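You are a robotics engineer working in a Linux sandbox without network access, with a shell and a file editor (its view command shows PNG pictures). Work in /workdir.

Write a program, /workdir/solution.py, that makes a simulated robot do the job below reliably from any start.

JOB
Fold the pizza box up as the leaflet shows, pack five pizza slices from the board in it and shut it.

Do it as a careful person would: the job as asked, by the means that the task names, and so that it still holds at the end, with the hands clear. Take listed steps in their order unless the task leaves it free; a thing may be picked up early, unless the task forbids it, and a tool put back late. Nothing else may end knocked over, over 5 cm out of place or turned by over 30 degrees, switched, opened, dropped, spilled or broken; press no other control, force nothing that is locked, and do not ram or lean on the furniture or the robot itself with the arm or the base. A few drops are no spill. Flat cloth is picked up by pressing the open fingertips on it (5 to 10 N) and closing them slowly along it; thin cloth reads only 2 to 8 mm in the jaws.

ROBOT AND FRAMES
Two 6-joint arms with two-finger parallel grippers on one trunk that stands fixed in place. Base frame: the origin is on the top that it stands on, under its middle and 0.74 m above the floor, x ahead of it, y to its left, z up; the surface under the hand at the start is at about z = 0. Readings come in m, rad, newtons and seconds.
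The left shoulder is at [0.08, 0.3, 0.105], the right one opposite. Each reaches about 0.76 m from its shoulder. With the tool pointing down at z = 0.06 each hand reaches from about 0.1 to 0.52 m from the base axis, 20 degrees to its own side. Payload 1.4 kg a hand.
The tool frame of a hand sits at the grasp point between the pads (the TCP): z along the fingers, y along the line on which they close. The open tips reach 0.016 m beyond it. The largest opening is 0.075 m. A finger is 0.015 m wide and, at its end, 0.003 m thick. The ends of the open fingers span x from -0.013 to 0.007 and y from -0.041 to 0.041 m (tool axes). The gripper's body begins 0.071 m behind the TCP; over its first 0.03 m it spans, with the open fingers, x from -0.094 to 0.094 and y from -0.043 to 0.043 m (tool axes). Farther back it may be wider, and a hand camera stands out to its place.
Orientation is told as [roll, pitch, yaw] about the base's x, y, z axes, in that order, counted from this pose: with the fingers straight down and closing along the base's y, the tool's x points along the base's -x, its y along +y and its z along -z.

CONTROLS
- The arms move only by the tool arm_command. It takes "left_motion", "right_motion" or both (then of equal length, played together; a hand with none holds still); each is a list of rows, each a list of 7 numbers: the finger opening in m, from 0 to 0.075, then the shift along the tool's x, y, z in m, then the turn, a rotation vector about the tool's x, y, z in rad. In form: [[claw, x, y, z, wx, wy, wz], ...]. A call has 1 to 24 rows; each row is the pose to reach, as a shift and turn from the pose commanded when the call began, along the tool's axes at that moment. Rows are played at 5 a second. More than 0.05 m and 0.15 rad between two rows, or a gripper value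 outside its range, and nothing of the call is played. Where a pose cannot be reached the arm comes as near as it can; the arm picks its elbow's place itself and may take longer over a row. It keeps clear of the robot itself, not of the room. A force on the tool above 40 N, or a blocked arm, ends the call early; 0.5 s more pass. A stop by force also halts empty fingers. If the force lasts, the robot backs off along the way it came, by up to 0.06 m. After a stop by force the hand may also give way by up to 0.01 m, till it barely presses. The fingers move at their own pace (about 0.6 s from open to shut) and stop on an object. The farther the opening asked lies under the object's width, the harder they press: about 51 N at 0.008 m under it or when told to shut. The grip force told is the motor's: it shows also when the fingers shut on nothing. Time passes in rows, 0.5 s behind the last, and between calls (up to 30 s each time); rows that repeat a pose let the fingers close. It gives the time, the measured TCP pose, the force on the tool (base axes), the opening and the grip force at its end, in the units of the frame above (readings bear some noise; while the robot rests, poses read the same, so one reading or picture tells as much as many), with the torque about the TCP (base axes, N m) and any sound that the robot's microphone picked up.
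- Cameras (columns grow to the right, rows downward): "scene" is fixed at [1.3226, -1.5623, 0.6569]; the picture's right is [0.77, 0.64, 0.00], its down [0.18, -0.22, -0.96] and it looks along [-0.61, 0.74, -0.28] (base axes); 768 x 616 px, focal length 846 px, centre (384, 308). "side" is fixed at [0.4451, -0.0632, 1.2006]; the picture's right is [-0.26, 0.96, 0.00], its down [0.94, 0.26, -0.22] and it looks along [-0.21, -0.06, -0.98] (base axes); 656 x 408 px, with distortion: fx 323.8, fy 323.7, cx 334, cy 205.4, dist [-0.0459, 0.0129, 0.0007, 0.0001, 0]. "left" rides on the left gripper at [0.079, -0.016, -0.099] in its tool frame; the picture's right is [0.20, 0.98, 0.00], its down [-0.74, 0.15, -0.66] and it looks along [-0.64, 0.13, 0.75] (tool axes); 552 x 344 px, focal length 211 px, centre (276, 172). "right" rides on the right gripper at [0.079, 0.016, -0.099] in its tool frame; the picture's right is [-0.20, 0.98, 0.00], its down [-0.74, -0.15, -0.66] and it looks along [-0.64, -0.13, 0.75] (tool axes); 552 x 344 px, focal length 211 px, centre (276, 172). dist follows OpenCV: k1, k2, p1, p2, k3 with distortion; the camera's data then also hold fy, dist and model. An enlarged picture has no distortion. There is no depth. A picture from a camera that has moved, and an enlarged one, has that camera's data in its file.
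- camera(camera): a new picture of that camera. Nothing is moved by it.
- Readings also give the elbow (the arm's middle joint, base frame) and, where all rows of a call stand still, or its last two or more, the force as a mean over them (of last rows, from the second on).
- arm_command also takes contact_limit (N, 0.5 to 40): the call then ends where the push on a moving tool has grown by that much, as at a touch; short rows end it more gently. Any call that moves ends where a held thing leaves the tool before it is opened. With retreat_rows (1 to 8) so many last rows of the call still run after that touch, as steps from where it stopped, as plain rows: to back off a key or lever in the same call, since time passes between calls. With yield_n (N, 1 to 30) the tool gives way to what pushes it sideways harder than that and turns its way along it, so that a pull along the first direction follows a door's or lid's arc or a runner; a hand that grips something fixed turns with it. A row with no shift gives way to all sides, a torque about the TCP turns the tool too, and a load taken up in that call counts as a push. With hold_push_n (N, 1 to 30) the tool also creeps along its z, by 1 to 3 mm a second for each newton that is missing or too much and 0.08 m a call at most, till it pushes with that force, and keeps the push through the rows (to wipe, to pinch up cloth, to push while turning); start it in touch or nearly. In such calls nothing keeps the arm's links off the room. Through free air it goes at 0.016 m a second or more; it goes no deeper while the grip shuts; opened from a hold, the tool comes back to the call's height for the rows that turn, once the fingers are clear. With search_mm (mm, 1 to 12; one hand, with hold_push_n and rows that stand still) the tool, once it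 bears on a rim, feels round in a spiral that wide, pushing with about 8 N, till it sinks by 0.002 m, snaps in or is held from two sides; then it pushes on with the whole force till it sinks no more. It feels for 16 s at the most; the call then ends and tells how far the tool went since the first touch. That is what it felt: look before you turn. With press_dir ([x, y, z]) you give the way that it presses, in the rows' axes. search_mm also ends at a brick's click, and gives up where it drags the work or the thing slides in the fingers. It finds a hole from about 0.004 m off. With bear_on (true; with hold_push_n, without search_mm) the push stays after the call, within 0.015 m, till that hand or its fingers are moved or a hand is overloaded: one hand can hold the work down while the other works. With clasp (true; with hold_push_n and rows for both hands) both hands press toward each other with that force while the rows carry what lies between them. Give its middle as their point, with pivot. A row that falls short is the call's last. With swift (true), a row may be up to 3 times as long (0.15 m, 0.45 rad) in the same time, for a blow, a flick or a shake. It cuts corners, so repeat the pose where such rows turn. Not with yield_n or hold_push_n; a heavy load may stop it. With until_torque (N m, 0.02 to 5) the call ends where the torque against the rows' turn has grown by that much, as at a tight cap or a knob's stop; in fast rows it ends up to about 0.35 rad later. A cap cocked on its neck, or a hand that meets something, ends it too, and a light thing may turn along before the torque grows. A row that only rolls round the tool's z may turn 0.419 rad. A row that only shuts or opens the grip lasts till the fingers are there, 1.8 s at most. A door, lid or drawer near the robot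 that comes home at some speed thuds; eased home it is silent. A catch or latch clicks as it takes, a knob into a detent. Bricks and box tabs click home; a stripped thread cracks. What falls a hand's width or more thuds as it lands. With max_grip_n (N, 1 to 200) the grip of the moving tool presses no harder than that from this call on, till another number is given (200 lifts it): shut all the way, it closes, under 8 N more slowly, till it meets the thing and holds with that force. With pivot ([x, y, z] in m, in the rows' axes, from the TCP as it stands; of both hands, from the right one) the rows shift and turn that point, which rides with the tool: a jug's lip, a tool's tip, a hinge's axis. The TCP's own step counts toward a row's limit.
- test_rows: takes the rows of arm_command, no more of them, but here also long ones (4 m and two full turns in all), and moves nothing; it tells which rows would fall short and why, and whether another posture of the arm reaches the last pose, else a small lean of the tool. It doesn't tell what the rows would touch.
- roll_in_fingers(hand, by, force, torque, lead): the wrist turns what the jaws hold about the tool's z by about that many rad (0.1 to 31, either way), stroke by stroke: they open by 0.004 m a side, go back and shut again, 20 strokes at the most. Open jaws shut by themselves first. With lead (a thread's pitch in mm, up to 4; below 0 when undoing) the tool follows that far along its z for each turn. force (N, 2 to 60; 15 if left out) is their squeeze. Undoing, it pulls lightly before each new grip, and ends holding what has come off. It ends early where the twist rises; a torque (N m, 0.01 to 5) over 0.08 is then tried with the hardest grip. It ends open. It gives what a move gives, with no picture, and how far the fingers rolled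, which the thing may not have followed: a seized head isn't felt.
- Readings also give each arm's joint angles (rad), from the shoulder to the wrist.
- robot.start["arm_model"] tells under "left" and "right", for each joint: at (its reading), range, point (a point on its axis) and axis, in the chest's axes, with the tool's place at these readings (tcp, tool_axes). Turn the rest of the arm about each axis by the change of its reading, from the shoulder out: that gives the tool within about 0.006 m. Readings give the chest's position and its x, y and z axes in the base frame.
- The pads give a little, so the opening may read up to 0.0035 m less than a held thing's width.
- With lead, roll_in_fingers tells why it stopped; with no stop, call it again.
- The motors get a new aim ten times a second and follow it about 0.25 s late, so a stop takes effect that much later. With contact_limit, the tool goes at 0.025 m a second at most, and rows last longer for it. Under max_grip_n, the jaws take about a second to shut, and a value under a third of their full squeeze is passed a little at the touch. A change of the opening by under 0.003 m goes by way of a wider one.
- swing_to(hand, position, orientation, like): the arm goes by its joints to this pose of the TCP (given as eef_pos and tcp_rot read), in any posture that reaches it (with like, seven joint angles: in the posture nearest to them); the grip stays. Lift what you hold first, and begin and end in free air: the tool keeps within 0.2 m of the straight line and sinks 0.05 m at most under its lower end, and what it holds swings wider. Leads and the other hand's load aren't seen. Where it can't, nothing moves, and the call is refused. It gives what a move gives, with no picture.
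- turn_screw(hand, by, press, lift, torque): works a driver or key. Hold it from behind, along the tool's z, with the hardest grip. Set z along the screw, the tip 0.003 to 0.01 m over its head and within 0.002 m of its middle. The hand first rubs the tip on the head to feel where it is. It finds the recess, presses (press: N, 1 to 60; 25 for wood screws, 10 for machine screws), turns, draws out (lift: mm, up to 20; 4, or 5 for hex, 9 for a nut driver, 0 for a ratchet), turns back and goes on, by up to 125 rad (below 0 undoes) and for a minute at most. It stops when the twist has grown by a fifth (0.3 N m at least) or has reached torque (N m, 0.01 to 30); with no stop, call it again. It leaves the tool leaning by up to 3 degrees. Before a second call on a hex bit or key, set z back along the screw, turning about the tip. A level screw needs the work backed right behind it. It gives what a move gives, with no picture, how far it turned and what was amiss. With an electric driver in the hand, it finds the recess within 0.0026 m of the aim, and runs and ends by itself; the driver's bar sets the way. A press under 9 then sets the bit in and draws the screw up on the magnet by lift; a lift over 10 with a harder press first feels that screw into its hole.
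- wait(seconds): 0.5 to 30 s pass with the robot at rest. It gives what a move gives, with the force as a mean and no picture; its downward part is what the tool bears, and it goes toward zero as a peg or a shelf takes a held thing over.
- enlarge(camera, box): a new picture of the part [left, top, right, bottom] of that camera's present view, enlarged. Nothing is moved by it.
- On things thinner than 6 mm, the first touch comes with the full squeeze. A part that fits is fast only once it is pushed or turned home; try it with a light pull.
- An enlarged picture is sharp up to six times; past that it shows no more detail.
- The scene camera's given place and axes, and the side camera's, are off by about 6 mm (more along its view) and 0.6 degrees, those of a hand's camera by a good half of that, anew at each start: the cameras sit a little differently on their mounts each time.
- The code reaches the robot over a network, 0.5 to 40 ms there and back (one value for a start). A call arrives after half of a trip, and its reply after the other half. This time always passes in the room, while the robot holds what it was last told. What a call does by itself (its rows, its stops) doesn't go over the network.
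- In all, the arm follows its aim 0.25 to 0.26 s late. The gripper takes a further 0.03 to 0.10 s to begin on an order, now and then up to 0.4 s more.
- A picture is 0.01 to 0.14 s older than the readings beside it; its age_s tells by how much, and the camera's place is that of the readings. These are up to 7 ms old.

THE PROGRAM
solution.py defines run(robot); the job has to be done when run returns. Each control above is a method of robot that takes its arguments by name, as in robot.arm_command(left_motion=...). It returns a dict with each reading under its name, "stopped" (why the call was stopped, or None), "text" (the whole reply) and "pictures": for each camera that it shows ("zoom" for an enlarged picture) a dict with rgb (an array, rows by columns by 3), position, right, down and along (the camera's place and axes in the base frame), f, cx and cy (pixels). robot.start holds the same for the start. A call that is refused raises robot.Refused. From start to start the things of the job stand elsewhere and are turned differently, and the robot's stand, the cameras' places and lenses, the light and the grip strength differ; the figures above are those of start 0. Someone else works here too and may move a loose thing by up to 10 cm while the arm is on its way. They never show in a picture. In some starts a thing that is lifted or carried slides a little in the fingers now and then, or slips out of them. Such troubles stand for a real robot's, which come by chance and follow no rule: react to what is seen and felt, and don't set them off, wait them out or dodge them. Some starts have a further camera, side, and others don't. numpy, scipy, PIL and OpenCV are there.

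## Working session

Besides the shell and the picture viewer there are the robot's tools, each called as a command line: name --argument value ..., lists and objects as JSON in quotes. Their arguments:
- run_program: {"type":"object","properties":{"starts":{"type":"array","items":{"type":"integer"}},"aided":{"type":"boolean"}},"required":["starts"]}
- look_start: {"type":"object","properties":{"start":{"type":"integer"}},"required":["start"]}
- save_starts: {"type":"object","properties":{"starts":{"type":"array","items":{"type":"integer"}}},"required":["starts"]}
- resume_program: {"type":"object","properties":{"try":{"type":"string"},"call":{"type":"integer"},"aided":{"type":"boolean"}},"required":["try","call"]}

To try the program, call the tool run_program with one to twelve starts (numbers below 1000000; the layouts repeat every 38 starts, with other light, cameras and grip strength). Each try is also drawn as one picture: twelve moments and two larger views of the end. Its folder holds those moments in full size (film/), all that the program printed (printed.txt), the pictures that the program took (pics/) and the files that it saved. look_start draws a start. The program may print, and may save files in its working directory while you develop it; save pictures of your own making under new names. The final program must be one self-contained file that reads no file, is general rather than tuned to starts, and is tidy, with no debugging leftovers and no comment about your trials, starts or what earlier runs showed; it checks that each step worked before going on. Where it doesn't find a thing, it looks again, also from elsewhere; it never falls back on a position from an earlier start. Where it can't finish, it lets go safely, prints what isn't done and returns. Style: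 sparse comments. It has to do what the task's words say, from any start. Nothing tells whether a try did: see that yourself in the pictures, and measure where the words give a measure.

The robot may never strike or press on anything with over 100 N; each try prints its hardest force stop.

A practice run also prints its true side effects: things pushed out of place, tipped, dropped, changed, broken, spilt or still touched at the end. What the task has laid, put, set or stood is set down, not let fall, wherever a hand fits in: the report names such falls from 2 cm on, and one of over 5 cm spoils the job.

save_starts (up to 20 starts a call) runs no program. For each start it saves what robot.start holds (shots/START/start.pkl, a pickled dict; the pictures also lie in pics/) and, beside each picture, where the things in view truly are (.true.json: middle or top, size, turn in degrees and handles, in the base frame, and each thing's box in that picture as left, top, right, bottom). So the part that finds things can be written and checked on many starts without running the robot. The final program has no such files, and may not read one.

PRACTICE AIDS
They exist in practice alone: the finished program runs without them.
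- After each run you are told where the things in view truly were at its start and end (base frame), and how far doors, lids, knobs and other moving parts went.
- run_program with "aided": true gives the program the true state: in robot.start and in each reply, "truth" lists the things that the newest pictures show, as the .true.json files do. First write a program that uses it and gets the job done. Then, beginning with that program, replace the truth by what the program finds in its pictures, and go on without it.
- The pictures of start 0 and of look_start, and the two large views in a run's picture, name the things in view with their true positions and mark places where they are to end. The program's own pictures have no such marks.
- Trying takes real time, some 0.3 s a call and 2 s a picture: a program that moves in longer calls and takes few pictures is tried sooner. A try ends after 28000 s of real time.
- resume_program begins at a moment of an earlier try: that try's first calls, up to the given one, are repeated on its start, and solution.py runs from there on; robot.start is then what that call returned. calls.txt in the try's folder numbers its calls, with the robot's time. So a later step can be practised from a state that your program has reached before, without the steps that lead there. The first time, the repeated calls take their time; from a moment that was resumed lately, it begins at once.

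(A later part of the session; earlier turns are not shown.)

```bash
cd /workdir && cat src/jobs.py src/packer.py
```

```text
OPT = {}


BASE_SPOTS = [(u, v) for u in (-0.045, 0, 0.04) for v in (-0.07, 0, 0.07)]
LOCK_SPOTS = [(u, v) for u in (-0.048, -0.03, -0.005) for v in (-0.08, -0.04, 0, 0.04, 0.08)]
FLAT_SPOTS = BASE_SPOTS + [(u, v) for u in (-0.18, -0.105, 0.105, 0.155) for v in (-0.06, 0, 0.06)]


def crease_ways(make, name, *options):
    return lambda: [make(name, s, flip, *args) for s in PLACES[kind(name)] for flip in (1, -1) for args in options]


def pry_ways(name, now):
    return crease_ways(lever, name, *[(now, dip) for dip in ((3.3, 2.4, 4.2) if now < 4 else (3.3,))])


def press_ways(name, now, top):
    return crease_ways(press_over, name, *[(now, top, roll) for roll in (32, 40, 48)])


def ear_ways(name, side, now, tops):
    def make():
        ways = [tuck(name, flip, pitch, side, now, tops[0] + {'ear': -6, 'heel': 8}[kind(name)]) for flip in (1, -1) for pitch in (0, 20, -20) if now >= 40]
        for flip, lean, top in itertools.product((1, -1), (0, 15, -15), tops):
            ways.append(turn_ear(name, flip, lean, side, now, top))
            ways[-1].cost += (tops[0] - top) / 40
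        return ways
    return make


def front_ways(make, front, curl, *leans):
    return lambda: [make(s, flip, front, curl, *lean) for s in PLACES['inner'] for flip in (1, -1) for lean in itertools.product(*leans)]


def slice_ways(berth, picks):
    return lambda: [lay_slice(berth, pitch, flip, hands) for pitch in PITCHES for flip in (1, -1)
                    for hands in [[hand for hand in HANDS if (hand, pitch) in picks]] if hands]


def lid_ways(now):
    return lambda: [raise_lid(wing, flip, now, top, pitches) for wing in ('wing+', 'wing-') for flip, top, pitches in (
        (1, 95, (0, 55)), (1, 85, (0, 45)), (1, 85, (20, 45)), (1, 65, (0, 25)), (1, 65, (-15, 25)), (1, 65, (20, 25)),
        (-1, 65, (0, 50)), (-1, 65, (20, 50)))]


def shut_ways(rest, flap):
    return lambda: [shut_lid(s, flip, rest, flap, tilts, lean) for s in (0, 0.03, -0.03, 0.06, -0.06) for flip in (1, -1)
                    for tilts in ((28, 25, 31), (25, 10, 27)) for lean in (0, 12, 25, -15)]


def coming_jobs(angles, latched, packed, picks):
    """What is left to do, in the leaflet's order, with the angles that each job is expected to meet."""
    a, jobs = dict(angles), []

    def add(name, rank, make, busy, *holds, **after):
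        jobs.append(Job(name, rank, a, after, make, busy, holds, optional=name[0] in ('flatten', 'tuck', 'trim') or name == ('raise', 'lid')))
        a.update(after)

    def raise_panel(name, rank, busy, enough, square=0, top=170):
        if a[name] < 33:
            add(('pry', name), rank, pry_ways(name, a[name]), busy, **{name: 45})
        if a[name] < enough:
            add(('press', name), rank, press_ways(name, a[name], top), busy, **{name: 76})
        if a[name] < square:
            add(('flatten', name), rank, crease_ways(flatten, name, (a[name], OPT.get('top', 171))), busy, **{name: 91})

    if not latched:
        wall = ['front', 'rim', 'inner', 'ear+', 'ear-']
        for s in '+-':
            if max(a['ear' + s], a['heel' + s]) < 25:
                raise_panel('side' + s, 0, [n + s for n in ('side', 'ear', 'heel')], 60, OPT.get('square', 80))
        for name in ('ear+', 'ear-', 'heel+', 'heel-'):
            busy = [n + name[-1] for n in ('side', kind(name))]
            enough, top = OPT.get(kind(name), {'ear': (79, 156), 'heel': (84, 161)}[kind(name)])
            if a[name] < 40:
                add(('crack', name), 1, ear_ways(name, a['side' + name[-1]], a[name], (top, 120, 90)), busy, FLAT_SPOTS, **{name: 55})
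            if a[name] < enough:
                add(('tuck', name), 1, ear_ways(name, a['side' + name[-1]], a[name], (top + 4 * (a[name] > 0.95 * enough),)), busy, FLAT_SPOTS, **{name: 87})
        if a['front'] < 26:
            if a['front'] < 5 and a['rim'] + a['inner'] < OPT.get('curl', 17):
                add(('pry', 'inner'), 2, pry_ways('inner', a['rim'] + a['inner']), wall[:3], rim=22)
            add(('raise', 'front'), 3, front_ways(raise_front, a['front'], a['rim'] + a['inner'], (30, 20)), wall, [p for p in BASE_SPOTS if p[0] >= 0], front=38, rim=25)
        add(('lock', 'front'), 3, front_ways(lock_front, a['front'], a['rim'] + a['inner'], (20, 8), (0, 14, -14, 26, -26)), wall, *OPT.get('lockhold', ('side', LOCK_SPOTS)),
            **dict.fromkeys(wall + ['side+', 'side-'], 90))
    if a['lid'] < 30:
        slack = 6 * (a['back'] > 8)
        for name in ('wing+', 'wing-'):
            raise_panel(name, 4, [name], 58, 87 - slack)
        # The flap is left short of square, so that it wedges the lid shut; it comes last, as the work on the wings bends it back.
        raise_panel('flap', 4.5, ['flap'], 58, top=146)
        if a['flap'] < 69 - slack:
            add(('trim', 'flap'), 4.5, press_ways('flap', a['flap'], 148), ['flap'], flap=78)
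    top = ['back', 'lid', 'flap', 'wing+', 'wing-']
    if a['back'] + a['lid'] < 12:
        add(('raise', 'lid'), 5, lid_ways(a['back'] + a['lid']), top, [p for p in BASE_SPOTS if p[0] <= 0], back=25)
    for berth, pick in enumerate(picks, packed):
        jobs.append(Job((f'pack{berth}', 'slice'), 6, a, {}, slice_ways(berth, pick), picks=pick))
    add(('shut', 'lid'), 7, shut_ways((a['back'], a['lid']), np.clip(a['flap'], 55, 85)), top + ['front', 'rim', 'inner'], 'stop', back=43, lid=40)
    return jobs


def ready_jobs(jobs):
    first = {}
    for job in jobs:
        if job.rank == jobs[0].rank:
            first.setdefault(job.name[1], job)
    return list(first.values())


EYE, GAZE = vec(0.079, 0, -0.099), vec(-0.31, 0, 0.95)
SIGHTS = [(roll, turn(Y, -rad(lean)) @ turn(X, rad(side)) @ turn(Z, rad(roll)) @ DOWN)
          for roll in range(-100, 101, 25) for lean in (-15, 0, 12, 24, 36) for side in (-20, 0, 20)]


SURVEYS = [((0.4, 0.5, 50), (0.42, 0.24, 0), (0.3, 0.05, -75)), ((0.15, 0.6, 75), (0.58, 0.35, 0), (0.5, 0.0, -50), (0.15, 0.12, -100))]
PORTIONS = len(BERTHS)
ATTEMPTS = {'pry': 18, 'press': 8, 'flatten': 3, 'trim': 2, 'crack': 8, 'tuck': 4, 'raise': 8, 'lock': 8, 'shut': 8, 'drag': 40}


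class Stuck(Exception):
    """The work can't go on."""


class Watcher(Hands):
    """Keeps track of the box and the pizza with the cameras."""

    def peer(self, hand, target, distance, roll=0, tilt=20):
        """Takes the hand's camera to where it sees the target past the fingers, and gives its picture, or None."""
        w, chain = self.world, self.world.chain[hand]
        facing = turn(Z, math.atan2(*(target[:2] - chain.base)[::-1]))
        options = [(abs(r - roll) / 60 + abs(deg(math.acos(-(R @ GAZE)[2])) - tilt) / 40 + 3 * (k - 1),
                    pose(target - facing @ R @ (k * distance * GAZE + EYE), facing @ R)) for r, R in SIGHTS for k in (1, 1.25, 1.5)]
        cost, Ts = (np.array(a) for a in zip(*options))
        q, room = w.reach(hand, Ts)
        things = Space([TABLE_SLAB] + card_slabs(w.box(), w.folds()) + self.site.slabs(), POST_BALLS)
        clear = ((i, balls) for i in [i for i in np.argsort(cost) if room[i] > 0.15][:40] for balls in [arm_balls(chain, q[i], OPEN)]
                 for free in [things.clearance(balls)] if free.min() > 0.003 and free[:len(HAND_BALLS)].min() > 0.03)
        for i, balls in itertools.islice(clear, 4):
            try:
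                self.make_room(other(hand), balls)
                if self.route(hand, Step(Ts[i], OPEN), effort=15):
                    self.travel(hand, Step(Ts[i], OPEN))
                    return self.view(hand)
            except Snag:
                return self.recover()

    def nearest(self, point):
        return sorted(HANDS, key=lambda hand: abs(np.linalg.norm(self.world.chain[hand].base - point[:2]) - 0.3))

    def glances(self, target, distance, hands):
        """Pictures of a spot from one place after another."""
        for hand, roll, farther in ((0, 0, 1), (0, 60, 1.2), (1, 0, 1.2), (0, -60, 1), (1, -50, 1.4)):
            view = self.peer(hands[hand], target, distance * farther, roll * (1 if hands[hand] == 'left' else -1), 15)
            if view:
                yield view

    def fixed_views(self, around, half):
        return [self.view(camera, around, half) for camera in self.fixed]

    def survey(self, spots):
        views = self.fixed_views((0.3, 0.22, 0), 0.45) + self.fixed_views((0.3, -0.22, 0), 0.45)
        for hand, s in zip(HANDS, (1, -1)):
            views += [self.peer(hand, vec(x, s * y, 0), 0.38, s * roll, 30) for x, y, roll in spots]
        return [view for view in views if view]

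    def get_bearings(self):
        """Finds the blank, learns the errors of arms and cameras on it, and finds the pizza and the table."""
        w, views = self.world, [View(camera, picture, self.now) for camera, picture in self.robot.start['pictures'].items()]
        for spots in SURVEYS:
            views += self.survey(spots)
            if find_blank(w, views):
                break
        else:
            raise Stuck('the box was not found')
        self.find_pizza(views)
        spots = apply(w.box(), [(u, v, 0) for u in (-0.13, 0.08) for v in (-0.09, 0.09)])
        for hand in self.nearest(w.x)[::-1]:
            order = np.argsort(np.abs(np.linalg.norm(spots[:, :2] - w.chain[hand].base, axis=1) - 0.3))
            for spot, roll, tilt in zip(spots[order[[0, 1, 0, 2]]], (0, 75, -75, 0), (20, 25, 25, 42)):
                view = self.peer(hand, spot, 0.21, roll, tilt)
                settle(w, [view] if view else [])
        self.find_pizza()
        self.site.table, self.site.half = find_table(w, views, self.site.board)
        self.look(None, [w.folds()], [])

    def pizza_views(self):
        middle = self.site.board[:3, 3]
        if np.linalg.norm(middle) < 2:
            for k, view in enumerate(self.glances(middle, 0.32, self.nearest(middle))):
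                yield [view] + self.fixed_views(middle, 0.4) * (k == 1)
        for spots in SURVEYS:
            yield self.survey(spots)

    def find_pizza(self, views=()):
        """Looks the board over, and then farther afield, till all slices that aren't packed are found. Gives their number."""
        site, seen, sightings = self.site, [], []
        for batch in itertools.chain([views] * bool(views), self.pizza_views()):
            seen += batch
            sightings += [(worth * (0.6 if view.camera == 'scene' else 1), T, view) for view in batch
                          for worth, T in find_slices(self.world, view, vec(0.3, 0), 0.8, BOARD[2])]
            places = [T[:3, 3] for _, T in distinct([s[:2] for s in sightings])]
            if places or np.linalg.norm(site.board[:3, 3]) < 2:
                near = site.board[:3, 3] if np.linalg.norm(site.board[:3, 3]) < 2 else np.median(places, 0)
                site.board = find_board(self.world, seen, near)
            found = [s for worth, T, view in sightings for s in ([(worth, T)] if outside(site.board, BOARD, T[:3, 3]) < 0 else
                                                                 find_slices(self.world, view, T[:3, 3], 0.07, 0.002))]
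            site.slices = [T for _, T in distinct(found) if self.berth_of(T) not in range(self.packed)]
            if len(site.slices) + self.packed >= PORTIONS:
                break
        if not site.slices and self.packed < PORTIONS:
            raise Stuck('no more pizza was found')
        count, site.slices = len(site.slices), site.slices[:PORTIONS - self.packed]
        return count

    def berth_of(self, T):
        """The number of the place in the box that this slice lies in, if any."""
        T = inv(self.world.box()) @ T
        off = np.abs(np.array(BERTHS)[:, 1] - T[1, 3])
        if off.min() < 0.023 and abs(T[0, 3]) < 0.03 and abs(T[0, 1]) > 0.85:
            return off.argmin()

    def slices_in_box(self, view):
        box = self.world.box()
        return [s for s in find_slices(self.world, view, box[:3, 3], 0.17, THICK) if outside(box, vec(0.079, 0.126), s[1][:3, 3]) < 0]

    def check_packed(self, hand):
        """Counts the slice just laid, unless it is seen to lie astray or outside the box."""
        found, berths, target = [], [], apply(self.world.box(), (0, BERTHS[self.packed][1] * 0.7, 0.02))
        for view in itertools.chain([self.view(hand)], itertools.islice(self.glances(target, 0.22, (hand, other(hand))), 2)):
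            found = distinct(found + self.slices_in_box(view))
            berths = [self.berth_of(T) for _, T in found]
            if self.packed in berths:
                self.packed += 1
                return
        if any(berth not in range(self.packed) and self.picks(T) for berth, (_, T) in zip(berths, found)):
            raise Snag('the slice lies astray')
        self.packed += 1
        if self.packed + self.find_pizza() > PORTIONS:
            self.packed -= 1
            raise Snag('the slice was left behind')

    def check_slice(self, hand, piece):
        found = [T for _, T in find_slices(self.world, self.view(hand), piece[:3, 3], 0.1, piece[2, 3])
                 if gap(T, piece)[0] < 0.026 and abs(T[:3, 1] @ piece[:3, 1]) > 0.95]
        if not found:
            raise Snag('the slice is not where it was')
        return found[0] @ flat_pose(0, 0, math.pi * (found[0][:3, 1] @ piece[:3, 1] < 0))

    def check_box(self, hand):
        w, views = self.world, [self.view(hand)]
        before = w.box()
        if best_of(w, views, [(0, 0.003, NAMES)])[1] < 25:
            views += self.fixed_views(before[:3, 3] + 0.03 * Z, 0.3)
            if not best_of(w, views, [(0, 0.003, NAMES)])[0]:
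                raise Snag('the box is not where it was')
        if gap(before, w.box())[0] > 0.015:
            raise Snag('the box has moved')
        return w.box()

    def lid_views(self):
        return [self.view(hand) for hand in HANDS] + self.fixed_views(self.world.box()[:3, 3] + 0.06 * Z, 0.28)

    def follow_box(self):
        views, before = self.lid_views(), self.world.state()
        if best_of(self.world, views, [(0, shift, NAMES) for shift in (0.005, 0.012, 0.025)])[1] < 100:
            self.world.restore(before)

    def lid_down(self, angles):
        back, lid = (deg(self.world.fold(name)) for name in ('back', 'lid'))
        return abs(back - angles['back']) < 8 and back + lid > angles['back'] + angles['lid'] - 7

    def sees_lid(self, hoped, otherwise, least=100):
        """Whether the pictures show the lid down at the hoped angles rather than at the other ones."""
        w, views, fits = self.world, self.lid_views(), []
        before = w.state(views)
        for angles in (otherwise, hoped):
            w.restore(before)
            w.bend(angles, 0.06)
            merit = best_of(w, views, [(0, 0.005, NAMES), (0, 0.015, NAMES)])[1]
            fits.append((merit * (self.lid_down(hoped) == (angles is hoped)), w.state()))
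        down = bool(fits[1][0] > 1.3 * fits[0][0] + least)
        w.restore(fits[down][1])
        return down

    def look(self, hand, likely, doubtful):
        """Brings the estimate of the box up to date, with more pictures till the doubtful folds are sure."""
        w = self.world
        for name, angle in w.folds().items():
            if not (name in LOCKED and locked(w.folds())):
                w.assume(w.index(name), angle, 0.06 if name in ('back', 'lid') and locked(w.folds()) else 0.03 * (abs(angle) > 0.02))

        def middle(names):
            frames = w.frames()
            return np.mean([apply(frames[NAMES.index(name)], (*PANELS[name]['outline'].mean(0), 0)) for name in names], 0)

        views = [self.view(hand)] * bool(hand) + self.fixed_views(middle(['base', 'back', *doubtful[:1]]), 0.3) if hand else []
        target = middle(['base', *doubtful[:1] * 2])
        hands = (hand, other(hand)) if hand else self.nearest(target)
        before, more = w.state(), self.glances(target, 0.22, hands)
        for attempt in range(5):
            sure = study(w, views[-5:], likely, doubtful, attempt > 0) if views else None
            if sure is not None and (attempt >= 3 or all(s > 0.85 for names, s in sure.items() if set(names) & set(doubtful))):
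                return
            views += itertools.islice(more, 1)
            if sure is None and attempt == 1:
                views += self.fixed_views(target, 0.45)
            w.restore(before)
        raise Stuck('the box was lost from sight')

    def recover(self, busy=None, top=0.0):
        """Puts back a slice that is still held, opens both hands and backs them off the work, the busy one to this height."""
        if self.carrying and self.width(self.carrying) > 0.025:
            with contextlib.suppress(Snag):
                self.put_back()
        for hand in sorted(HANDS, key=lambda h: h == self.holding):
            T, jaw = self.tool(hand), min(OPEN, self.width(hand) + 0.02)
            back = -0.035 * T[:3, 2] + 0.025 * Z
            rise = (top - apply(T, (0, 0, TIP))[2]) * (hand == busy)
            if rise > 0 or hand == self.holding or self.space(hand).clearance(self.balls(hand))[:FINGERS].min() < 0.012:
                self.rebase(hand, jaw)
                with contextlib.suppress(Snag):
                    self.move(hand, Step(T, jaw))
                    self.move(hand, *[Step(shifted(T, d), jaw) for d in (back, back + max(0, rise - back[2]) * Z)], max_grip_n=200)
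        self.holding = self.carrying = None


class Packer(Watcher):
    """Decides what is to do next, does it, and looks at what came of it."""

    def __init__(self, robot):
        super().__init__(robot)
        self.attempts, self.setbacks = collections.Counter(), collections.Counter()
        self.pick_lists = {}
        self.latched = self.stocked = self.closed = False

    def angles(self):
        return {name: deg(angle) for name, angle in self.world.folds().items()}

    def spent(self, job):
        return self.attempts[job.name] >= ATTEMPTS.get(job.name[0], 8) or self.cramped[job.name] > (0 if job.optional else 4)

    def picks_of(self, piece):
        key = (len(self.site.slices), piece.tobytes())
        if key not in self.pick_lists or any(pick[1] is not piece for pick in self.pick_lists[key].values()):
            self.pick_lists[key] = self.picks(piece)
        return self.pick_lists[key]

    def jobs(self):
        self.site.slices.sort(key=lambda T: (T[2, 3] > 0.006 or not self.picks_of(T), not handy(self.picks_of(T)), -len(self.picks_of(T))))
        picks = [self.picks_of(T) for T in self.site.slices]
        picks[1:] = [pick if handy(pick) else {(self.nearest(T[:3, 3])[0], 0): None} for pick, T in zip(picks[1:], self.site.slices[1:])]
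        jobs = coming_jobs(self.angles(), self.latched, self.packed, picks)
        for job in jobs:
            if not self.cramped[job.name] and self.attempts[job.name] < 2:
                job.holds = job.holds[:1]
        return [job for job in jobs if not (job.optional and self.spent(job))]

    def work(self):
        while not self.closed:
            jobs = self.jobs()
            if jobs[0].rank >= 6 and self.packed < PORTIONS and not (self.stocked and self.site.slices):
                self.let_go()
                self.find_pizza()
                self.stocked = True
                continue
            if jobs[0].rank == 6 and not handy(jobs[0].picks) and self.attempts['shift', self.packed] < 3:
                self.shift_slice()
                continue
            ready = [job for job in ready_jobs(jobs) if not self.spent(job)]
            if not ready or self.attempts['drag', 'box'] >= ATTEMPTS['drag']:
                raise Stuck('the step "%s %s" did not succeed' % jobs[0].name)
            choice = self.choose([job for job in ready if self.setbacks[job.name] < 3])
            if choice:
                self.attempt(*choice)
            else:
                self.move_box(jobs, ready)

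    def attempt(self, job, hand, way, *how):
        (verb, panel), before, snagged = job.name, self.world.folds(), False
        self.attempts[job.name] += 1
        self.clicks = 0
        try:
            self.perform(job, hand, way, *how)
            if job.picks:
                self.check_packed(hand)
        except Snag:
            snagged, self.stocked = True, False
            self.recover(hand, way.sweep[:, 2].max(initial=0.05) + 0.015)
        if verb == 'shut' and not snagged and self.sees_lid(SHUT, {'back': 43, 'lid': 48, 'flap': deg(before['flap'])}, 220):
            self.closed = True
            return
        doubtful = {'slice': [], 'lid': ['lid'] + ['flap'] * (verb == 'shut')}.get(panel, [panel])
        doubtful += ['side' + panel[-1]] * (kind(panel) in ('ear', 'heel')) + ['side+', 'ear+', 'side-', 'ear-'] * (verb == 'lock')
        if verb == 'lock' and self.clicks >= 2:
            self.latched, doubtful = True, []
            self.world.latch()
        if snagged or not job.picks:
            hoped = {**before, **{name: rad(a) for name, a in job.after.items()}}
            self.look(hand, [before, self.world.folds(), hoped], doubtful)
        self.closed = verb == 'shut' and not snagged and self.lid_down(SHUT)
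        chain = next((names for names in CHAINS if panel in names), ())
        gain = sum(self.world.fold(name) - before[name] for name in chain)
        if (snagged if job.picks else gain < rad(3) or verb in ('lock', 'shut')):
            self.tries[job.name] += 1
            self.setbacks[job.name] += 1

    def shift_slice(self):
        self.attempts['shift', self.packed] += 1
        try:
            self.bring_nearer(self.site.slices[0])
            self.stocked = False
        except NoPlace:
            self.attempts['shift', self.packed] += 3
        except Snag:
            self.stocked = False
            self.recover()

    def move_box(self, jobs, ready):
        before, shun = self.world.folds(), any(self.setbacks[job.name] >= 3 for job in ready)
        self.attempts['drag', 'box'] += 1
        self.setbacks.clear()
        try:
            self.look(self.relocate(jobs, ready, shun), [before], [])
        except NoPlace:
            self.cramped.update(job.name for job in ready if not shun)
        except Snag:
            self.recover()
            self.look(None, [before], ['side+', 'side-'] * (not self.latched))


def run(robot):
    packer = Packer(robot)
    try:
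        packer.get_bearings()
        packer.work()
        print('The box is folded, packed and shut.')
    except (Stuck, Snag) as reason:
        print(f'Not done: {reason}; {packer.packed} of {PORTIONS} slices are packed.')
    with contextlib.suppress(Snag):
        packer.let_go()
    packer.recover()
```

```bash
cd /workdir && cat src/plan.py
```

```text
CELL = 0.015
PRESSES = [(turn(Y, -rad(lean)) @ turn(X, rad(side)) @ turn(Z, rad(roll)) @ DOWN, math.hypot(lean, side) / 60 + abs(roll) / 500)
           for lean, side in ((0, 0), (12, 0), (24, 0), (34, 0), (0, 25), (0, -25), (20, 25), (20, -25), (32, 18), (32, -18))
           for roll in (0, 35, -35, 68, -68, 95, -95)]
AROUND = np.stack(np.meshgrid(*[np.arange(-0.9, 0.9, CELL)] * 2, indexing='ij'), -1)


def lookup(raster, corner, cell, xy):
    i = np.clip(np.round((xy - corner) / cell).astype(int), 0, np.array(raster.shape) - 1)
    return raster[i[..., 0], i[..., 1]]


def stand_map(chain, paths):
    """For each place of an arm's foot in the box's frame: how far it is inside the region whence one of the paths is in reach."""
    feet = AROUND.reshape(-1, 2)
    good = np.zeros(len(feet), bool)
    for Ts in paths:
        left = np.nonzero(~good & (np.linalg.norm(feet - Ts[0, :2, 3], axis=1) < 0.7))[0]
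        for T in Ts[np.unique(np.linspace(0, len(Ts) - 1, 12).astype(int))]:
            d = T[:2, 3] - feet[left]
            ahead = np.zeros((len(left), 4, 4))
            c, s = (d / (np.linalg.norm(d, axis=1, keepdims=True) + 1e-9)).T[..., None]
            ahead[:, 0], ahead[:, 1], ahead[:, 2] = c * T[0] + s * T[1], c * T[1] - s * T[0], T[2]
            ahead[:, :2, 3] = chain.base + np.outer(np.linalg.norm(d, axis=1), (1, 0))
            left = left[chain.joints(ahead)[1] > 0.1]
        good[left] = True
    good = good.reshape(AROUND.shape[:2])
    return np.where(good, ndimage.distance_transform_edt(good) - 0.5, 0.5 - ndimage.distance_transform_edt(~good)) * CELL


class NoPlace(Snag):
    """The box can't be taken to where the next job could be done."""


class Job:
    """One step of the work: the ways to do it, the panels that the hand is meant to touch, and the ways to hold the box
    meanwhile: by a side wall, with a stop in front of it, or pressed down at one of some spots."""

    def __init__(self, name, rank, angles, after, make, busy=(), holds=(), picks=None, optional=False):
        self.name, self.rank, self.angles, self.after = name, rank, dict(angles), after
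        self.make, self.busy, self.holds, self.picks, self.optional = make, busy, holds, picks, optional
        self.folds = {n: rad(a) for n, a in angles.items()}

    def grips(self):
        if 'stop' in self.holds:
            return stops()
        return wall_grips(self.angles, (0, 12, -12, 24, -24, 35, -35), True)

    def ways(self):
        card = Space(card_slabs(np.eye(4), self.folds, [*self.busy, *lying(self.folds)]))
        ways = []
        for way in self.make():
            free = card.clearance(hand_balls(way.Ts, way.spans)).min()
            way.cost += 100 * max(0, 0.008 - free)
            if free > -0.002 and way.cost < np.inf:
                ways.append(way)
        return ways


def wall_grips(angles, leans=(0,), sides_only=False, bends=(0,)):
    """Pinches from above on the walls that stand: pose at rest, pose upright, and cost."""
    out, places = [], (0, 0.012, -0.015, -0.03) if sides_only else PLACES['side']
    folds = {name: rad(a) for name, a in angles.items()}
    for name, places in (('side+', places), ('side-', places), ('front', () if sides_only else (0, -0.07, 0.07))):
        if angles[name] > (85 if name == 'front' else 40):
            along = PANELS[name]['axis']
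            across = np.cross(Z, along)
            pinched = ['front', 'rim', 'inner', 'ear+', 'ear-'] if name == 'front' else [name]
            others = Space(card_slabs(np.eye(4), folds, pinched + lying(folds)))
            for s, flip, lean, bend in itertools.product(places, (1, -1), leans, (0,) if locked(folds) else bends):
                upright, height = (88, 0.022) if sides_only else (90 + bend, 0.027)
                foot = PANELS[name]['point'] + s * np.abs(along) - 0.003 * across * (name == 'front')
                R = turn(along, rad(upright - 90)) @ turn(across, rad(lean)) @ axes(-Z, flip * across)
                Ts = np.array([tip_pose(foot + turn(along, rad(a)) @ across * height, R) for a in (angles[name], upright)])
                free = others.clearance(hand_balls(Ts, 0.045)).min()
                if free > 0.005:
                    out.append((*Ts, abs(lean) / 40 + abs(bend) / 25 + abs(s) + 50 * max(0, 0.012 - free)))
    return out


def floor_grips():
    """Both fingertips pressed on the flat blank, which they grip better than the table does."""
    return [(T, T, 0.0) for u in (0, -0.1, 0.1, -0.19) for out in (X, Y, -X, -Y) for T in [tip_pose(vec(u, 0, THICK), axes(-Z, out))]]


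def on_floor(grip):
    return apply(grip[1], (0, 0, TIP))[2] < 0.01


def stops(line=0.0):
    """Shut fingers that lean against the front wall: pose near it, pose at it, and cost."""
    out = []
    for s, flip, lean in itertools.product((0, 0.02, -0.02), (1, -1), (0, 15, -15)):
        T = aside_step(tip_pose((line + s) * Y, turn(X, rad(lean)) @ axes(-Z, flip * X)), *STOP).T
        out.append((shifted(T, 0.012 * X), T, abs(lean) / 40 + 25 * abs(s)))
    return out


@functools.cache
def slice_grips(far):
    """Grips in a slice's frame: cost, pitch and tool pose."""
    middle = vec(0, 0, 0.012)
    tilts, yaws, pitches, shifts = ((0, 10, 17), (0, 15, 23, 30), (0, 15, 28, 38, 46), (0, 0.025)) if far else ((0, 12), (0, 12, 20), PITCHES, (0,))
    return [(abs(tilt) / 10 + abs(yaw) / 15 + 20 * abs(shift), pitch,
             pose(shift * Y) @ about(middle, Y, rad(tilt)) @ about(middle, Z, rad(yaw)) @ slice_grip(pitch, flip))
            for tilt, yaw, pitch, shift in itertools.product(*[{*a, *(-np.array(a))} for a in (tilts, yaws, pitches, shifts)]) for flip in (1, -1)]


def handy(picks):
    return any(abs(pitch) <= 15 and cost < 1.6 for (_, pitch), (cost, _, _) in picks.items())


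class Hands(Rig):
    """Chooses hands and postures for the jobs, and keeps the arms clear of things and of each other."""

    def __init__(self, robot):
        super().__init__(robot)
        self.site = Site(np.eye(4), vec(1, 1), flat_pose(9, 9, 0), [])
        self.holding, self.picked, self.packed, self.shunned = None, None, 0, []
        self.maps = {}
        self.tries = collections.Counter()
        self.strains, self.balks, self.jams, self.cramped = (collections.Counter() for _ in range(4))
        self.dice = np.random.default_rng(0)

    def space(self, hand):
        w, arm = self.world, self.balls(other(hand)) + (0, 0, 0, 0.012)
        return Space([TABLE_SLAB] + card_slabs(w.box(), w.folds()) + self.site.slabs(), np.vstack([POST_BALLS, arm]))

    def route(self, hand, step, load=None, effort=100):
        jaw = max(step.span, self.width(hand))
        return free_path(self.world.chain[hand], self.space(hand), self.posture(hand), self.posture(hand, step.T), jaw, load, effort)

    def travel(self, hand, step, load=None):
        chain = self.world.chain[hand]
        if hand == self.holding:
            self.let_go()
        if not self.synced[hand]:
            self.swing(hand, self.aim[hand].T)
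        route = self.route(hand, step, load)
        if route is None and not self.holding:
            self.park(other(hand), arm_balls(chain, joint_path([self.posture(hand), self.posture(hand, step.T)]), OPEN))
            route = self.route(hand, step, load)
        if route is None:
            raise Snag('no free path')
        steps = [Step(T, step.jaw) for T in chain.forward(joint_path(route, 0.13))[1:]]
        self.move(hand, *steps, pace=0.045 if load is None else 0.03, rest=1, **({} if load is not None else {'max_grip_n': 200}))

    def sweep(self, hand, job, way, box):
        """The balls of the arm along this way and the room that it has, if it is in reach and clear of things."""
        wary = min(2, self.balks[job.name])
        q, room = self.world.reach(hand, box @ way.Ts)
        if room.min() > 0.05 + 0.04 * wary and (self.site.support(apply(box, way.ground)) > 0.008).all():
            balls = arm_balls(self.world.chain[hand], q, way.spans)
            if (Space(self.site.slabs()).clearance(balls).min() > 0.003 and Space(balls=POST_BALLS).clearance(balls).min() > 0.018 + 0.012 * wary
                    and Space(self.site.slabs(), POST_BALLS).clearance(carried(box, way.sweep)).min(initial=1) > 0.002):
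                return balls, room.min()

    def holds(self, hand, job, how, box):
        """The poses in which this hand could hold the box: approach, hold and cost."""
        if how == 'side':
            return [(box @ rest, box @ up, cost) for rest, up, cost in job.grips]
        out = []
        for spot in how:
            p = apply(box, (*spot, THICK))
            d = p[:2] - self.world.chain[hand].base
            if self.site.support(p) > 0.015 and np.linalg.norm(d) < 0.62:
                facing = turn(Z, math.atan2(d[1], d[0]))
                for R, cost in PRESSES:
                    T = tip_pose(p, facing @ R)
                    out.append((T, T, cost + 0.3 * (abs(spot[0]) > 0.046)))
        return out

    def find_stop(self, hand, box, balls, way):
        """The best pose for this hand at the front wall, if it can do its part in shutting the lid from there."""
        near, Ts, cost = (np.array(a) for a in zip(*stops(way.line)))
        things, free, room = Space(self.site.slabs(), POST_BALLS + (0, 0, 0, 0.015)), np.ones(len(Ts)), np.ones(len(Ts))
        for place, rows in way.company().items():
            q, spare = self.world.reach(hand, [box @ aside_step(T, *place).T for T in Ts])
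            room = np.minimum(room, spare)
            ok = (room > 0.07) & (free > 0.005)
            if not ok.any():
                return None
            arm = arm_balls(self.world.chain[hand], q[ok], 0.0)
            free[ok] = np.min([free[ok], things.clearance(arm).min(1), Space(balls=balls[rows]).clearance(arm).min(1)], 0)
        cost += 30 * np.maximum(0, 0.02 - free) + 4 * np.maximum(0, 0.2 - room) + 100 * ~(ok & (free > 0.005))
        i = np.argmin(cost)
        return (cost[i], box @ near[i], box @ Ts[i], 'stop') if cost[i] < 50 else None

    def find_hold(self, hand, job, how, box, balls, way):
        """The best hold for this hand that keeps out of the way of the other one and the card: cost, approach, hold and kind."""
        if how == 'stop':
            return self.find_stop(hand, box, balls, way)
        avoid, card, on_wall = Space(balls=balls), Space(balls=carried(box, way.sweep)), how == 'side'
        if self.holding == hand and not on_wall and self.aim[hand].wrench.any() and box is self.here:
            spot = apply(inv(box) @ self.aim[hand].T, (0, 0, TIP))[:2]
            if (np.linalg.norm(np.array(how) - spot, axis=1).min() < 0.02
                    and min(space.clearance(self.balls(hand)).min() for space in (avoid, card)) > 0.015):
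                return -0.5, None, None, how
        holds = self.holds(hand, job, how, box)
        if not holds:
            return None
        near, Ts, cost = (np.array(a) for a in zip(*holds))
        q, room = self.world.reach(hand, Ts)
        ok = np.nonzero((room > 0.1) & (self.world.reach(hand, pose(0.045 * Z) @ Ts)[1] > 0.05))[0]
        if not len(ok):
            return None
        arm = arm_balls(self.world.chain[hand], q[ok], 0.0)
        free = Space(card_slabs(box, job.folds, lying(job.folds)) + self.site.slabs()).clearance(arm)[:, FINGERS * on_wall:].min(1)
        free = np.min([free, card.clearance(arm).min(1), Space(balls=POST_BALLS).clearance(arm).min(1) - 0.015], 0)
        aside = np.minimum(avoid.clearance(arm), avoid.clearance(arm + (0, 0, 0.045, 0)) + 0.004).min(1)
        cost = cost[ok] + 40 * np.maximum(0, 0.02 - free) + 30 * np.maximum(0, 0.035 - aside) + 100 * (np.minimum(free, aside) < 0.005)
        i = np.argmin(cost)
        return (cost[i] + (how != job.holds[self.tries[job.name] // 2 % len(job.holds)]), near[ok[i]], Ts[ok[i]], how) if cost[i] < 50 else None

    def choose(self, jobs, box=None):
        """The best job, hand, way and hold with the box at this place, or None."""
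        self.here = self.world.box()
        box = self.here if box is None else box
        if jobs and jobs[0].rank > 0 and self.steadiness(vec(*box[:2, 3], yaw_of(box))[None]) < -0.03:
            return None
        options = [(way.cost + 4 * max(0, 0.25 - found[1]) + 0.3 * (hand == self.holding) + self.tries[job.name] * self.dice.uniform(0, 0.8),
                    job, hand, way, found[0])
                   for job in jobs for way in job.ways for hand in way.hands for found in [self.sweep(hand, job, way, box)] if found]
        best = None
        for cost, job, hand, way, balls in sorted(options, key=lambda o: o[0])[:20]:
            if best and cost - 0.5 > best[0]:
                break
            for hold in [self.find_hold(other(hand), job, how, box, balls, way) for how in job.holds] or [(0, None)]:
                if hold and (not best or cost + hold[0] < best[0]):
                    best = (cost + hold[0], job, hand, way, balls, hold[1:])
        return best and best[1:]

    def let_go(self):
        if self.holding:
            hand, self.holding = self.holding, None
            T, jaw = self.aim[hand].T, max(self.aim[hand].jaw, 0.035 * (self.width(hand) > 0.0008))
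            self.move(hand, *[Step(T, jaw)] * 3, Step(shifted(T, 0.045 * Z), jaw))

    def make_room(self, hand, balls):
        """Takes this hand out of the way of the balls, if it is in it."""
        if Space(balls=balls).clearance(self.balls(hand)).min() < 0.035 and not self.park(hand, balls) and not self.holding:
            self.park(other(hand), self.balls(hand))
            self.park(hand, balls)

    def park(self, hand, balls):
        avoid, chain = Space(balls=balls), self.world.chain[hand]
        outward = 1 if hand == 'left' else -1
        Ts = np.array([pose(np.r_[chain.base, 0.135] + r * turn(Z, a)[:, 0], turn(Z, a) @ DOWN)
                       for a in outward * np.radians([-40, -20, 0, 20, 40, 60]) for r in (0.2, 0.28, 0.35)])
        q = chain.joints(Ts)[0]
        parked = arm_balls(chain, q, 0.03)
        free = np.minimum(avoid.clearance(parked), self.space(hand).clearance(parked) + 0.02).min(1)
        for best in np.argsort(0.005 * np.abs(q - self.posture(hand)).sum(1) - np.minimum(free, 0.06))[:3]:
            if self.route(hand, Step(Ts[best], self.aim[hand].jaw), effort=30):
                self.travel(hand, Step(Ts[best], self.aim[hand].jaw))
                return True

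    def take_hold(self, hand, near, T, how, first=True):
        jaw = 0.045 if how == 'side' else OPEN if how == 'floor' else 0.0
        above = Step(shifted(near, 0.04 * Z), jaw)
        if first:
            self.make_room(other(hand), arm_balls(self.world.chain[hand], self.world.reach(hand, [above.T, T])[0], jaw))
        self.travel(hand, above)
        self.holding = hand
        if how == 'side':
            self.move(hand, Step(near, jaw), Step(T, 0), rest=5, max_grip_n=40)
            if self.width(hand) < 0.0008:
< truncated lines 272-297 >
...ck in out.items() if pick[0] < best + 1.5 + 3 * far}

    def fetch(self, hand, piece, T, lift=0.05):
        """Picks the slice up. Gives its shape in the tool's frame, as balls."""
        self.make_room(other(hand), arm_balls(self.world.chain[hand], self.world.reach(hand, [shifted(T, lift * Z), T])[0], OPEN))
        self.travel(hand, Step(shifted(T, lift * Z), 0.066))
        centres = apply(inv(T) @ piece, [(x, y, 0.01) for x in (-0.011, 0.011) for y in np.linspace(-0.043, 0.043, 5)])
        T = self.check_slice(hand, piece) @ inv(piece) @ T
        self.move(hand, Step(shifted(T, 0.02 * Z), 0.066), Step(T, 0.066), pace=0.012, rest=1)
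        self.move(hand, Step(T, 0), rest=3, max_grip_n=SOFT_GRIP)
        if not 0.028 < self.width(hand) < (0.049 if lift > 0.04 else 0.061):
            raise Snag('no slice in the fingers')
        self.carrying, self.picked = hand, (T, np.insert(centres, 3, 0.012, 1))
        self.site.slices = [other_piece for other_piece in self.site.slices if other_piece is not piece]
        self.move(hand, Step(shifted(T, lift * Z), 0, span=0.042), pace=0.015)
        return self.picked[1]

    def set_down(self, hand, T):
        self.move(hand, Step(shifted(T, 0.003 * Z), 0), pace=0.012, rest=2)
        self.carrying = None
        self.move(hand, *[Step(shifted(T, 0.003 * Z), 0.066)] * 3, Step(shifted(T, 0.035 * Z), 0.066), pace=0.015)

    def put_back(self):
        hand, (T, load) = self.carrying, self.picked
        here = self.tool(hand)
        if gap(here, T)[0] > 0.06:
            self.move(hand, Step(shifted(here, max(0, 0.08 - here[2, 3]) * Z), 0, span=0.042), pace=0.015)
            self.travel(hand, Step(shifted(T, 0.035 * Z), 0, span=0.042), load)
        self.set_down(hand, T)

    def bring_nearer(self, piece):
        """Moves a slice that is hard to get at to a better place on the board. Gives its new pose."""
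        board, rest = self.site.board, [T for T in self.site.slices if T is not piece]
        spots = [pose(apply(board, (x, y, BOARD[2])), turn(Z, yaw_of(piece) + rad(a)))
                 for x in np.linspace(-0.075, 0.075, 5) for y in np.linspace(-0.105, 0.105, 7) for a in (0, 25, -25)]
        things = Space([(T, SLICE * (-1, -1, 0), SLICE) for T in rest] + card_slabs(self.world.box(), self.world.folds()))
        shape = np.array([(0, y, 0.01, 0.042) for y in (-0.035, 0, 0.035)])
        spots = [T for T in spots if things.clearance(carried(T, shape)).min() > 0 and gap(T, piece)[0] > 0.04
                 and outside(board, BOARD, apply(T, shape[:, :3])).max() < -0.012]
        for (hand, pitch), (_, _, T) in sorted(self.picks(piece, True).items(), key=lambda item: item[1][0] + abs(item[0][1]) / 40):
            foot = self.world.chain[hand].base
            for spot in sorted(spots, key=lambda S: abs(np.linalg.norm(S[:2, 3] - foot) - 0.38) + 0.5 * gap(S, piece)[0]):
                end = spot @ inv(piece) @ T
                path = [shifted(blend(T, end, k), 0.035 * Z) for k in np.linspace(0, 1, 6)] + [end]
                q, room = self.world.reach(hand, path)
                if (room.min() > 0.03 and room[-1] > 0.1 and things.clearance(arm_balls(self.world.chain[hand], q, 0.066)).min() > 0.002
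                        and handy(self.picks(spot))):
                    self.fetch(hand, piece, T, 0.035)
                    self.move(hand, *[Step(T, 0, span=0.042) for T in path[1:-1]], pace=0.015)
                    self.set_down(hand, end)
                    return spot
        raise NoPlace('no better place for the slice')

    def perform(self, job, hand, way, balls, hold):
        start, late = way.steps[0].placed(self.world.box()), hold[0] is not None and self.jams[job.name] % 2
        if not job.holds or hold[0] is not None:
            self.let_go()
            if job.holds and not late:
                self.take_hold(other(hand), *hold)
            else:
                self.make_room(other(hand), np.vstack([balls.reshape(-1, 4), carried(self.world.box(), way.sweep)]))
        load = self.fetch(hand, *job.picks[hand, way.pitch][1:]) if job.picks else None
        self.jams[job.name] += 1
        self.travel(hand, start, load)
        if late:
            self.take_hold(other(hand), *hold, False)
        self.jams[job.name] -= 1
        box = self.check_box(hand)
        try:
            for move in way.moves[1:]:
                if move.steps and move.steps[0].jaw > 0.04:
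                    self.carrying = None
                self.play(hand, move, box, 0.88 ** min(2, self.strains[job.name]))
        except Snag as snag:
            self.strains[job.name] += isinstance(snag, Overload)
            self.balks[job.name] += 'reach' in str(snag)
            raise

    def play(self, hand, move, box, vigour):
        if isinstance(move, Until):
            for moves in move.runs:
                with contextlib.suppress(Overload):
                    for part in moves:
                        self.play(hand, part, box, vigour)
                    if move.test(self, hand):
                        return
                box[:2] = self.world.box()[:2]
            raise Snag('the card does not yield')
        if move.aside:
            T = inv(box) @ self.aim[other(hand)].T
            self.move(other(hand), *[aside_step(T, *place).placed(box) for place in move.aside], **move.options)
        elif move.feel:
            step = move.steps[0].placed(box)
            box[2, 3] += self.feel(hand, step, move.feel, THICK if apply(step.T, move.feel)[2] > 0.0025 else 0.0)
        else:
            self.move(hand, *[s.placed(box, vigour) for s in move.steps], **move.options)
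            if move.pinches and self.width(hand) < 0.0008:
                raise Snag('no card in the fingers')
        self.world.bend(move.leaves, 0.1)
        if move.sight:
            self.follow_box()
            box[:2] = self.world.box()[:2]

    def margins(self, key, paths, places):
        """For each hand, how far the box could be off from each place (x, y, heading) with one of the paths in reach."""
        if key not in self.maps:
            self.maps[key] = stand_map(self.world.chain['left'], paths())
        return np.array([lookup(self.maps[key], AROUND[0, 0], CELL, seen_from(places, self.world.chain[h].base)) for h in HANDS])

    def hold_margins(self, job, how, places):
        if how in ('side', 'stop'):
            return self.margins(how, lambda: [T[None] for _, T, cost in job.grips if cost < 0.7], places)
        d = np.array([np.linalg.norm(seen_from(places, self.world.chain[h].base)[:, None] - how, axis=2) for h in HANDS])
        return np.minimum(0.55 - d, d - 0.17).max(2)

    def job_margin(self, job, places):
        work = np.full((2, len(places)), -1.0)
        for pitch, hands in {way.pitch: way.hands for way in job.ways}.items():
            rows = [HANDS.index(hand) for hand in hands]
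            margins = self.margins((job.name, pitch), lambda: [way.Ts for way in job.ways if way.pitch == pitch], places)
            work[rows] = np.maximum(work, margins)[rows]
        if job.holds:
            work = np.minimum(work, np.max([self.hold_margins(job, how, places) for how in job.holds], 0)[::-1])
        ground = job.ways[0].ground[:, :2] if job.ways else []
        return np.min([work.max(0)] + [self.site.support(spread(places, p)) for p in ground], 0)

    def steadiness(self, places):
        """Above zero where the box's floor, and its centre of mass with the lid laid back, are well on the table."""
        return np.minimum(self.site.support(places[:, :2]) - 0.08, self.site.support(spread(places, (-0.08, 0))) - 0.06)

    def footing(self, places, folds, least=-1.0):
        """The room to spare that the box has at each place: to the table's edge, the board, the stand and the arms' feet."""
        points = np.vstack([apply(T, np.insert(MARK_XY[MARK_PANEL == i][::4], 2, 0, 1)) for i, T in enumerate(panel_frames(folds).values())])
        free = np.column_stack([self.steadiness(places), np.ones((len(places), 3))])
        for p in points[np.argsort(-np.linalg.norm(points[:, :2], axis=1))]:
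            rows = np.nonzero((free >= least).all(1))[0]
            free[rows, 1:] = np.minimum(free[rows, 1:], self.site.room(spread(places[rows], p[:2]), p[2]))
        return free

    def can_drag(self, grip, places):
        return self.margins(grip[1].round(2).tobytes(), lambda: [np.array([grip[1], shifted(grip[1], 0.045 * Z)])], places) > 0

    def drag_grips(self, angles, here):
        """The walls' middles. If none of them is in reach here, also a slanted grip or else one on the floor."""
        grips = [grip for grip in wall_grips(angles) if grip[2] < 0.03]
        if not any(self.can_drag(grip, here).any() for grip in grips):
            more = sorted(wall_grips(angles, (0, 18, -18, 32, -32), bends=(0, 18, -15)), key=lambda grip: grip[2]) or floor_grips()
            near = (grip for grip in more if max(self.world.reach(hand, [self.world.box() @ grip[1]])[1][0] for hand in HANDS) > 0.1)
            grips += itertools.islice((grip for grip in near if self.can_drag(grip, here).any()), 2)
        if not grips:
            raise NoPlace('no grip to drag the box by')
        return grips

    def relocate(self, jobs, ready, shun=False):
        """Drags the box to where the most of the coming jobs can be done. If no place was found before, it may crowd the board."""
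        w, need = self.world, max(0, self.cramped[ready[0].name] - 1)
        x, y, heading = w.x[:3]
        grid = np.stack(np.meshgrid(x + 0.02 * np.arange(-int((x - 0.08) / 0.02), (0.6 - x) / 0.02),
                                    y + 0.02 * np.arange(-int((y + 0.6) / 0.02), (0.6 - y) / 0.02),
                                    heading + np.radians(np.arange(0, 360, 10)), indexing='ij'), -1)
        places = grid.reshape(-1, 3)
        origin = np.argmin(np.abs(places - w.x[:3]).sum(1))
        least = np.minimum((0, -0.012 * need, 0, 0), self.footing(places[[origin]], w.folds())[0] - 0.003)
        free = self.footing(places, w.folds(), least)
        nodes = np.nonzero((free >= least).all(1))[0]
        places, free, origin = places[nodes], free[nodes], np.searchsorted(nodes, origin)
        grips = self.drag_grips(ready[0].angles, places[[origin]])
        usable = np.vstack([self.can_drag(grip, places) for grip in grips])
        effort, before = csgraph.dijkstra(drag_graph(grid.shape[:3], nodes, free, usable), directed=False, indices=origin, return_predecessors=True)
        margin = np.array([self.job_margin(job, places) for job in jobs])
        score, chain = np.zeros(len(places)), np.ones(len(places), bool)
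        for rank in sorted({job.rank for job in jobs}):
            group = margin[[job.rank == rank for job in jobs]]
            score += chain * ((group > 0.012) * (1 + 10 * np.minimum(group, 0.045))).sum(0)
            chain &= (group > 0.012).all(0)
        first = margin[[job in ready for job in jobs]].max(0)
        score += 30 * np.minimum(first, 0.03) + 25 * np.minimum(free, 0.025).sum(1) - effort[:len(places)] / (3 if on_floor(grips[0]) else 25)
        self.shunned += [(ready[0].rank, w.x[:3].copy())] * shun
        for rank, place in self.shunned:
            score -= 6 * (rank == ready[0].rank) * np.exp(-(apart(places, place) / 0.07) ** 2)
        score[first <= -0.008 * need] = -np.inf
        score[origin] = -np.inf
        for _ in range(70):
            goal = np.argmax(score)
            if score[goal] == -np.inf:
                break
            if self.choose(ready, flat_pose(*places[goal])):
                route = [goal]
                while route[-1] != origin:
                    route.append(before[route[-1]])
                layer, index = np.divmod(route[::-1], len(places))
                end = 1 + np.argmax(layer[1:] != layer[1])
                grip, hand = divmod(layer[1] - 1, 2)
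                return self.drag(HANDS[hand], grips[grip], places[index[1:end]], free[index[1:end]])
            off = apart(places, places[goal])
            score -= 1.5 * np.exp(-(off / 0.1) ** 2) + np.where(off < (0.01 if need else 0.025), np.inf, 0)
        raise NoPlace('no place for the box')

    def drag(self, hand, grip, places, free):
        near, up, _ = grip
        places = np.column_stack([places[:, :2], np.unwrap(places[:, 2])])

        def line(a, b):
            return np.linspace(a, b, 2 + int(np.linalg.norm((b - a) * (1, 1, 0.2)) / 0.02))

        route, i = [], 0
        while i < len(places) - 1:
            for j in range(len(places) - 1, i, -1):
                part = line(places[i], places[j])
                reach = self.world.reach(hand, [flat_pose(*p) @ up for p in part])[1]
                if reach.min() > 0.08 and (self.footing(part, self.world.folds()) >= np.minimum(0.01, free[i:j + 1].min(0)) - 0.003).all():
                    break
            route, i = route + [flat_pose(*p) for p in part[1:]], j
        self.let_go()
        Ts = [box @ up for box in route]
        self.make_room(other(hand), arm_balls(self.world.chain[hand], self.world.reach(hand, Ts)[0], 0.0))
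        box = self.world.box()
        self.take_hold(hand, box @ near, box @ up, 'floor' if on_floor(grip) else 'side')
        self.move(hand, *[Step(T, OPEN, -12 * Z) if on_floor(grip) else Step(T, 0) for T in Ts], pace=0.02, twist=0.1, rest=1)
        self.world.put_box(route[-1])
        self.let_go()
        return hand


def apart(places, place):
    return np.hypot(np.linalg.norm(places[:, :2] - place[:2], axis=1), 0.15 * wrap(places[:, 2] - place[2]))


def seen_from(places, point):
    d = (complex(*point) - (places[:, 0] + 1j * places[:, 1])) * np.exp(-1j * places[:, 2])
    return np.column_stack([d.real, d.imag])


def spread(places, point):
    d = complex(*point) * np.exp(1j * places[:, 2])
    return places[:, :2] + np.column_stack([d.real, d.imag])


def drag_graph(shape, nodes, free, usable):
    """Layer 0 holds the places with the box let go; each further layer the places with one grip on it."""
    n = len(nodes)
    number = np.full(shape, -1)
    number.ravel()[nodes] = np.arange(n)
    number = np.pad(np.pad(number, ((1, 1), (1, 1), (0, 0)), constant_values=-1), ((0, 0), (0, 0), (1, 1)), 'wrap')
    at = np.array(np.unravel_index(nodes, shape)) + 1
    toll = 1 + (60 * np.maximum(0, 0.012 - free) + 300 * np.maximum(0, -free)).sum(1)
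    edges = []
    for layer, ok in enumerate(usable, 1):
        a = np.nonzero(ok)[0]
        edges.append((a, layer * n + a, np.full(len(a), 6.0)))
        for step in list(itertools.product((-1, 0, 1), repeat=3))[:13]:
            b = number[tuple(at[:, a] + np.array(step)[:, None])]
            both = (b >= 0) & ok[b]
            edges.append((layer * n + a[both], layer * n + b[both], 0.25 * np.linalg.norm(step) * (toll[a[both]] + toll[b[both]])))
    a, b, cost = (np.concatenate(e) for e in zip(*edges))
    return sparse.csr_matrix((cost, (a, b)), shape=(n * (len(usable) + 1),) * 2)
```

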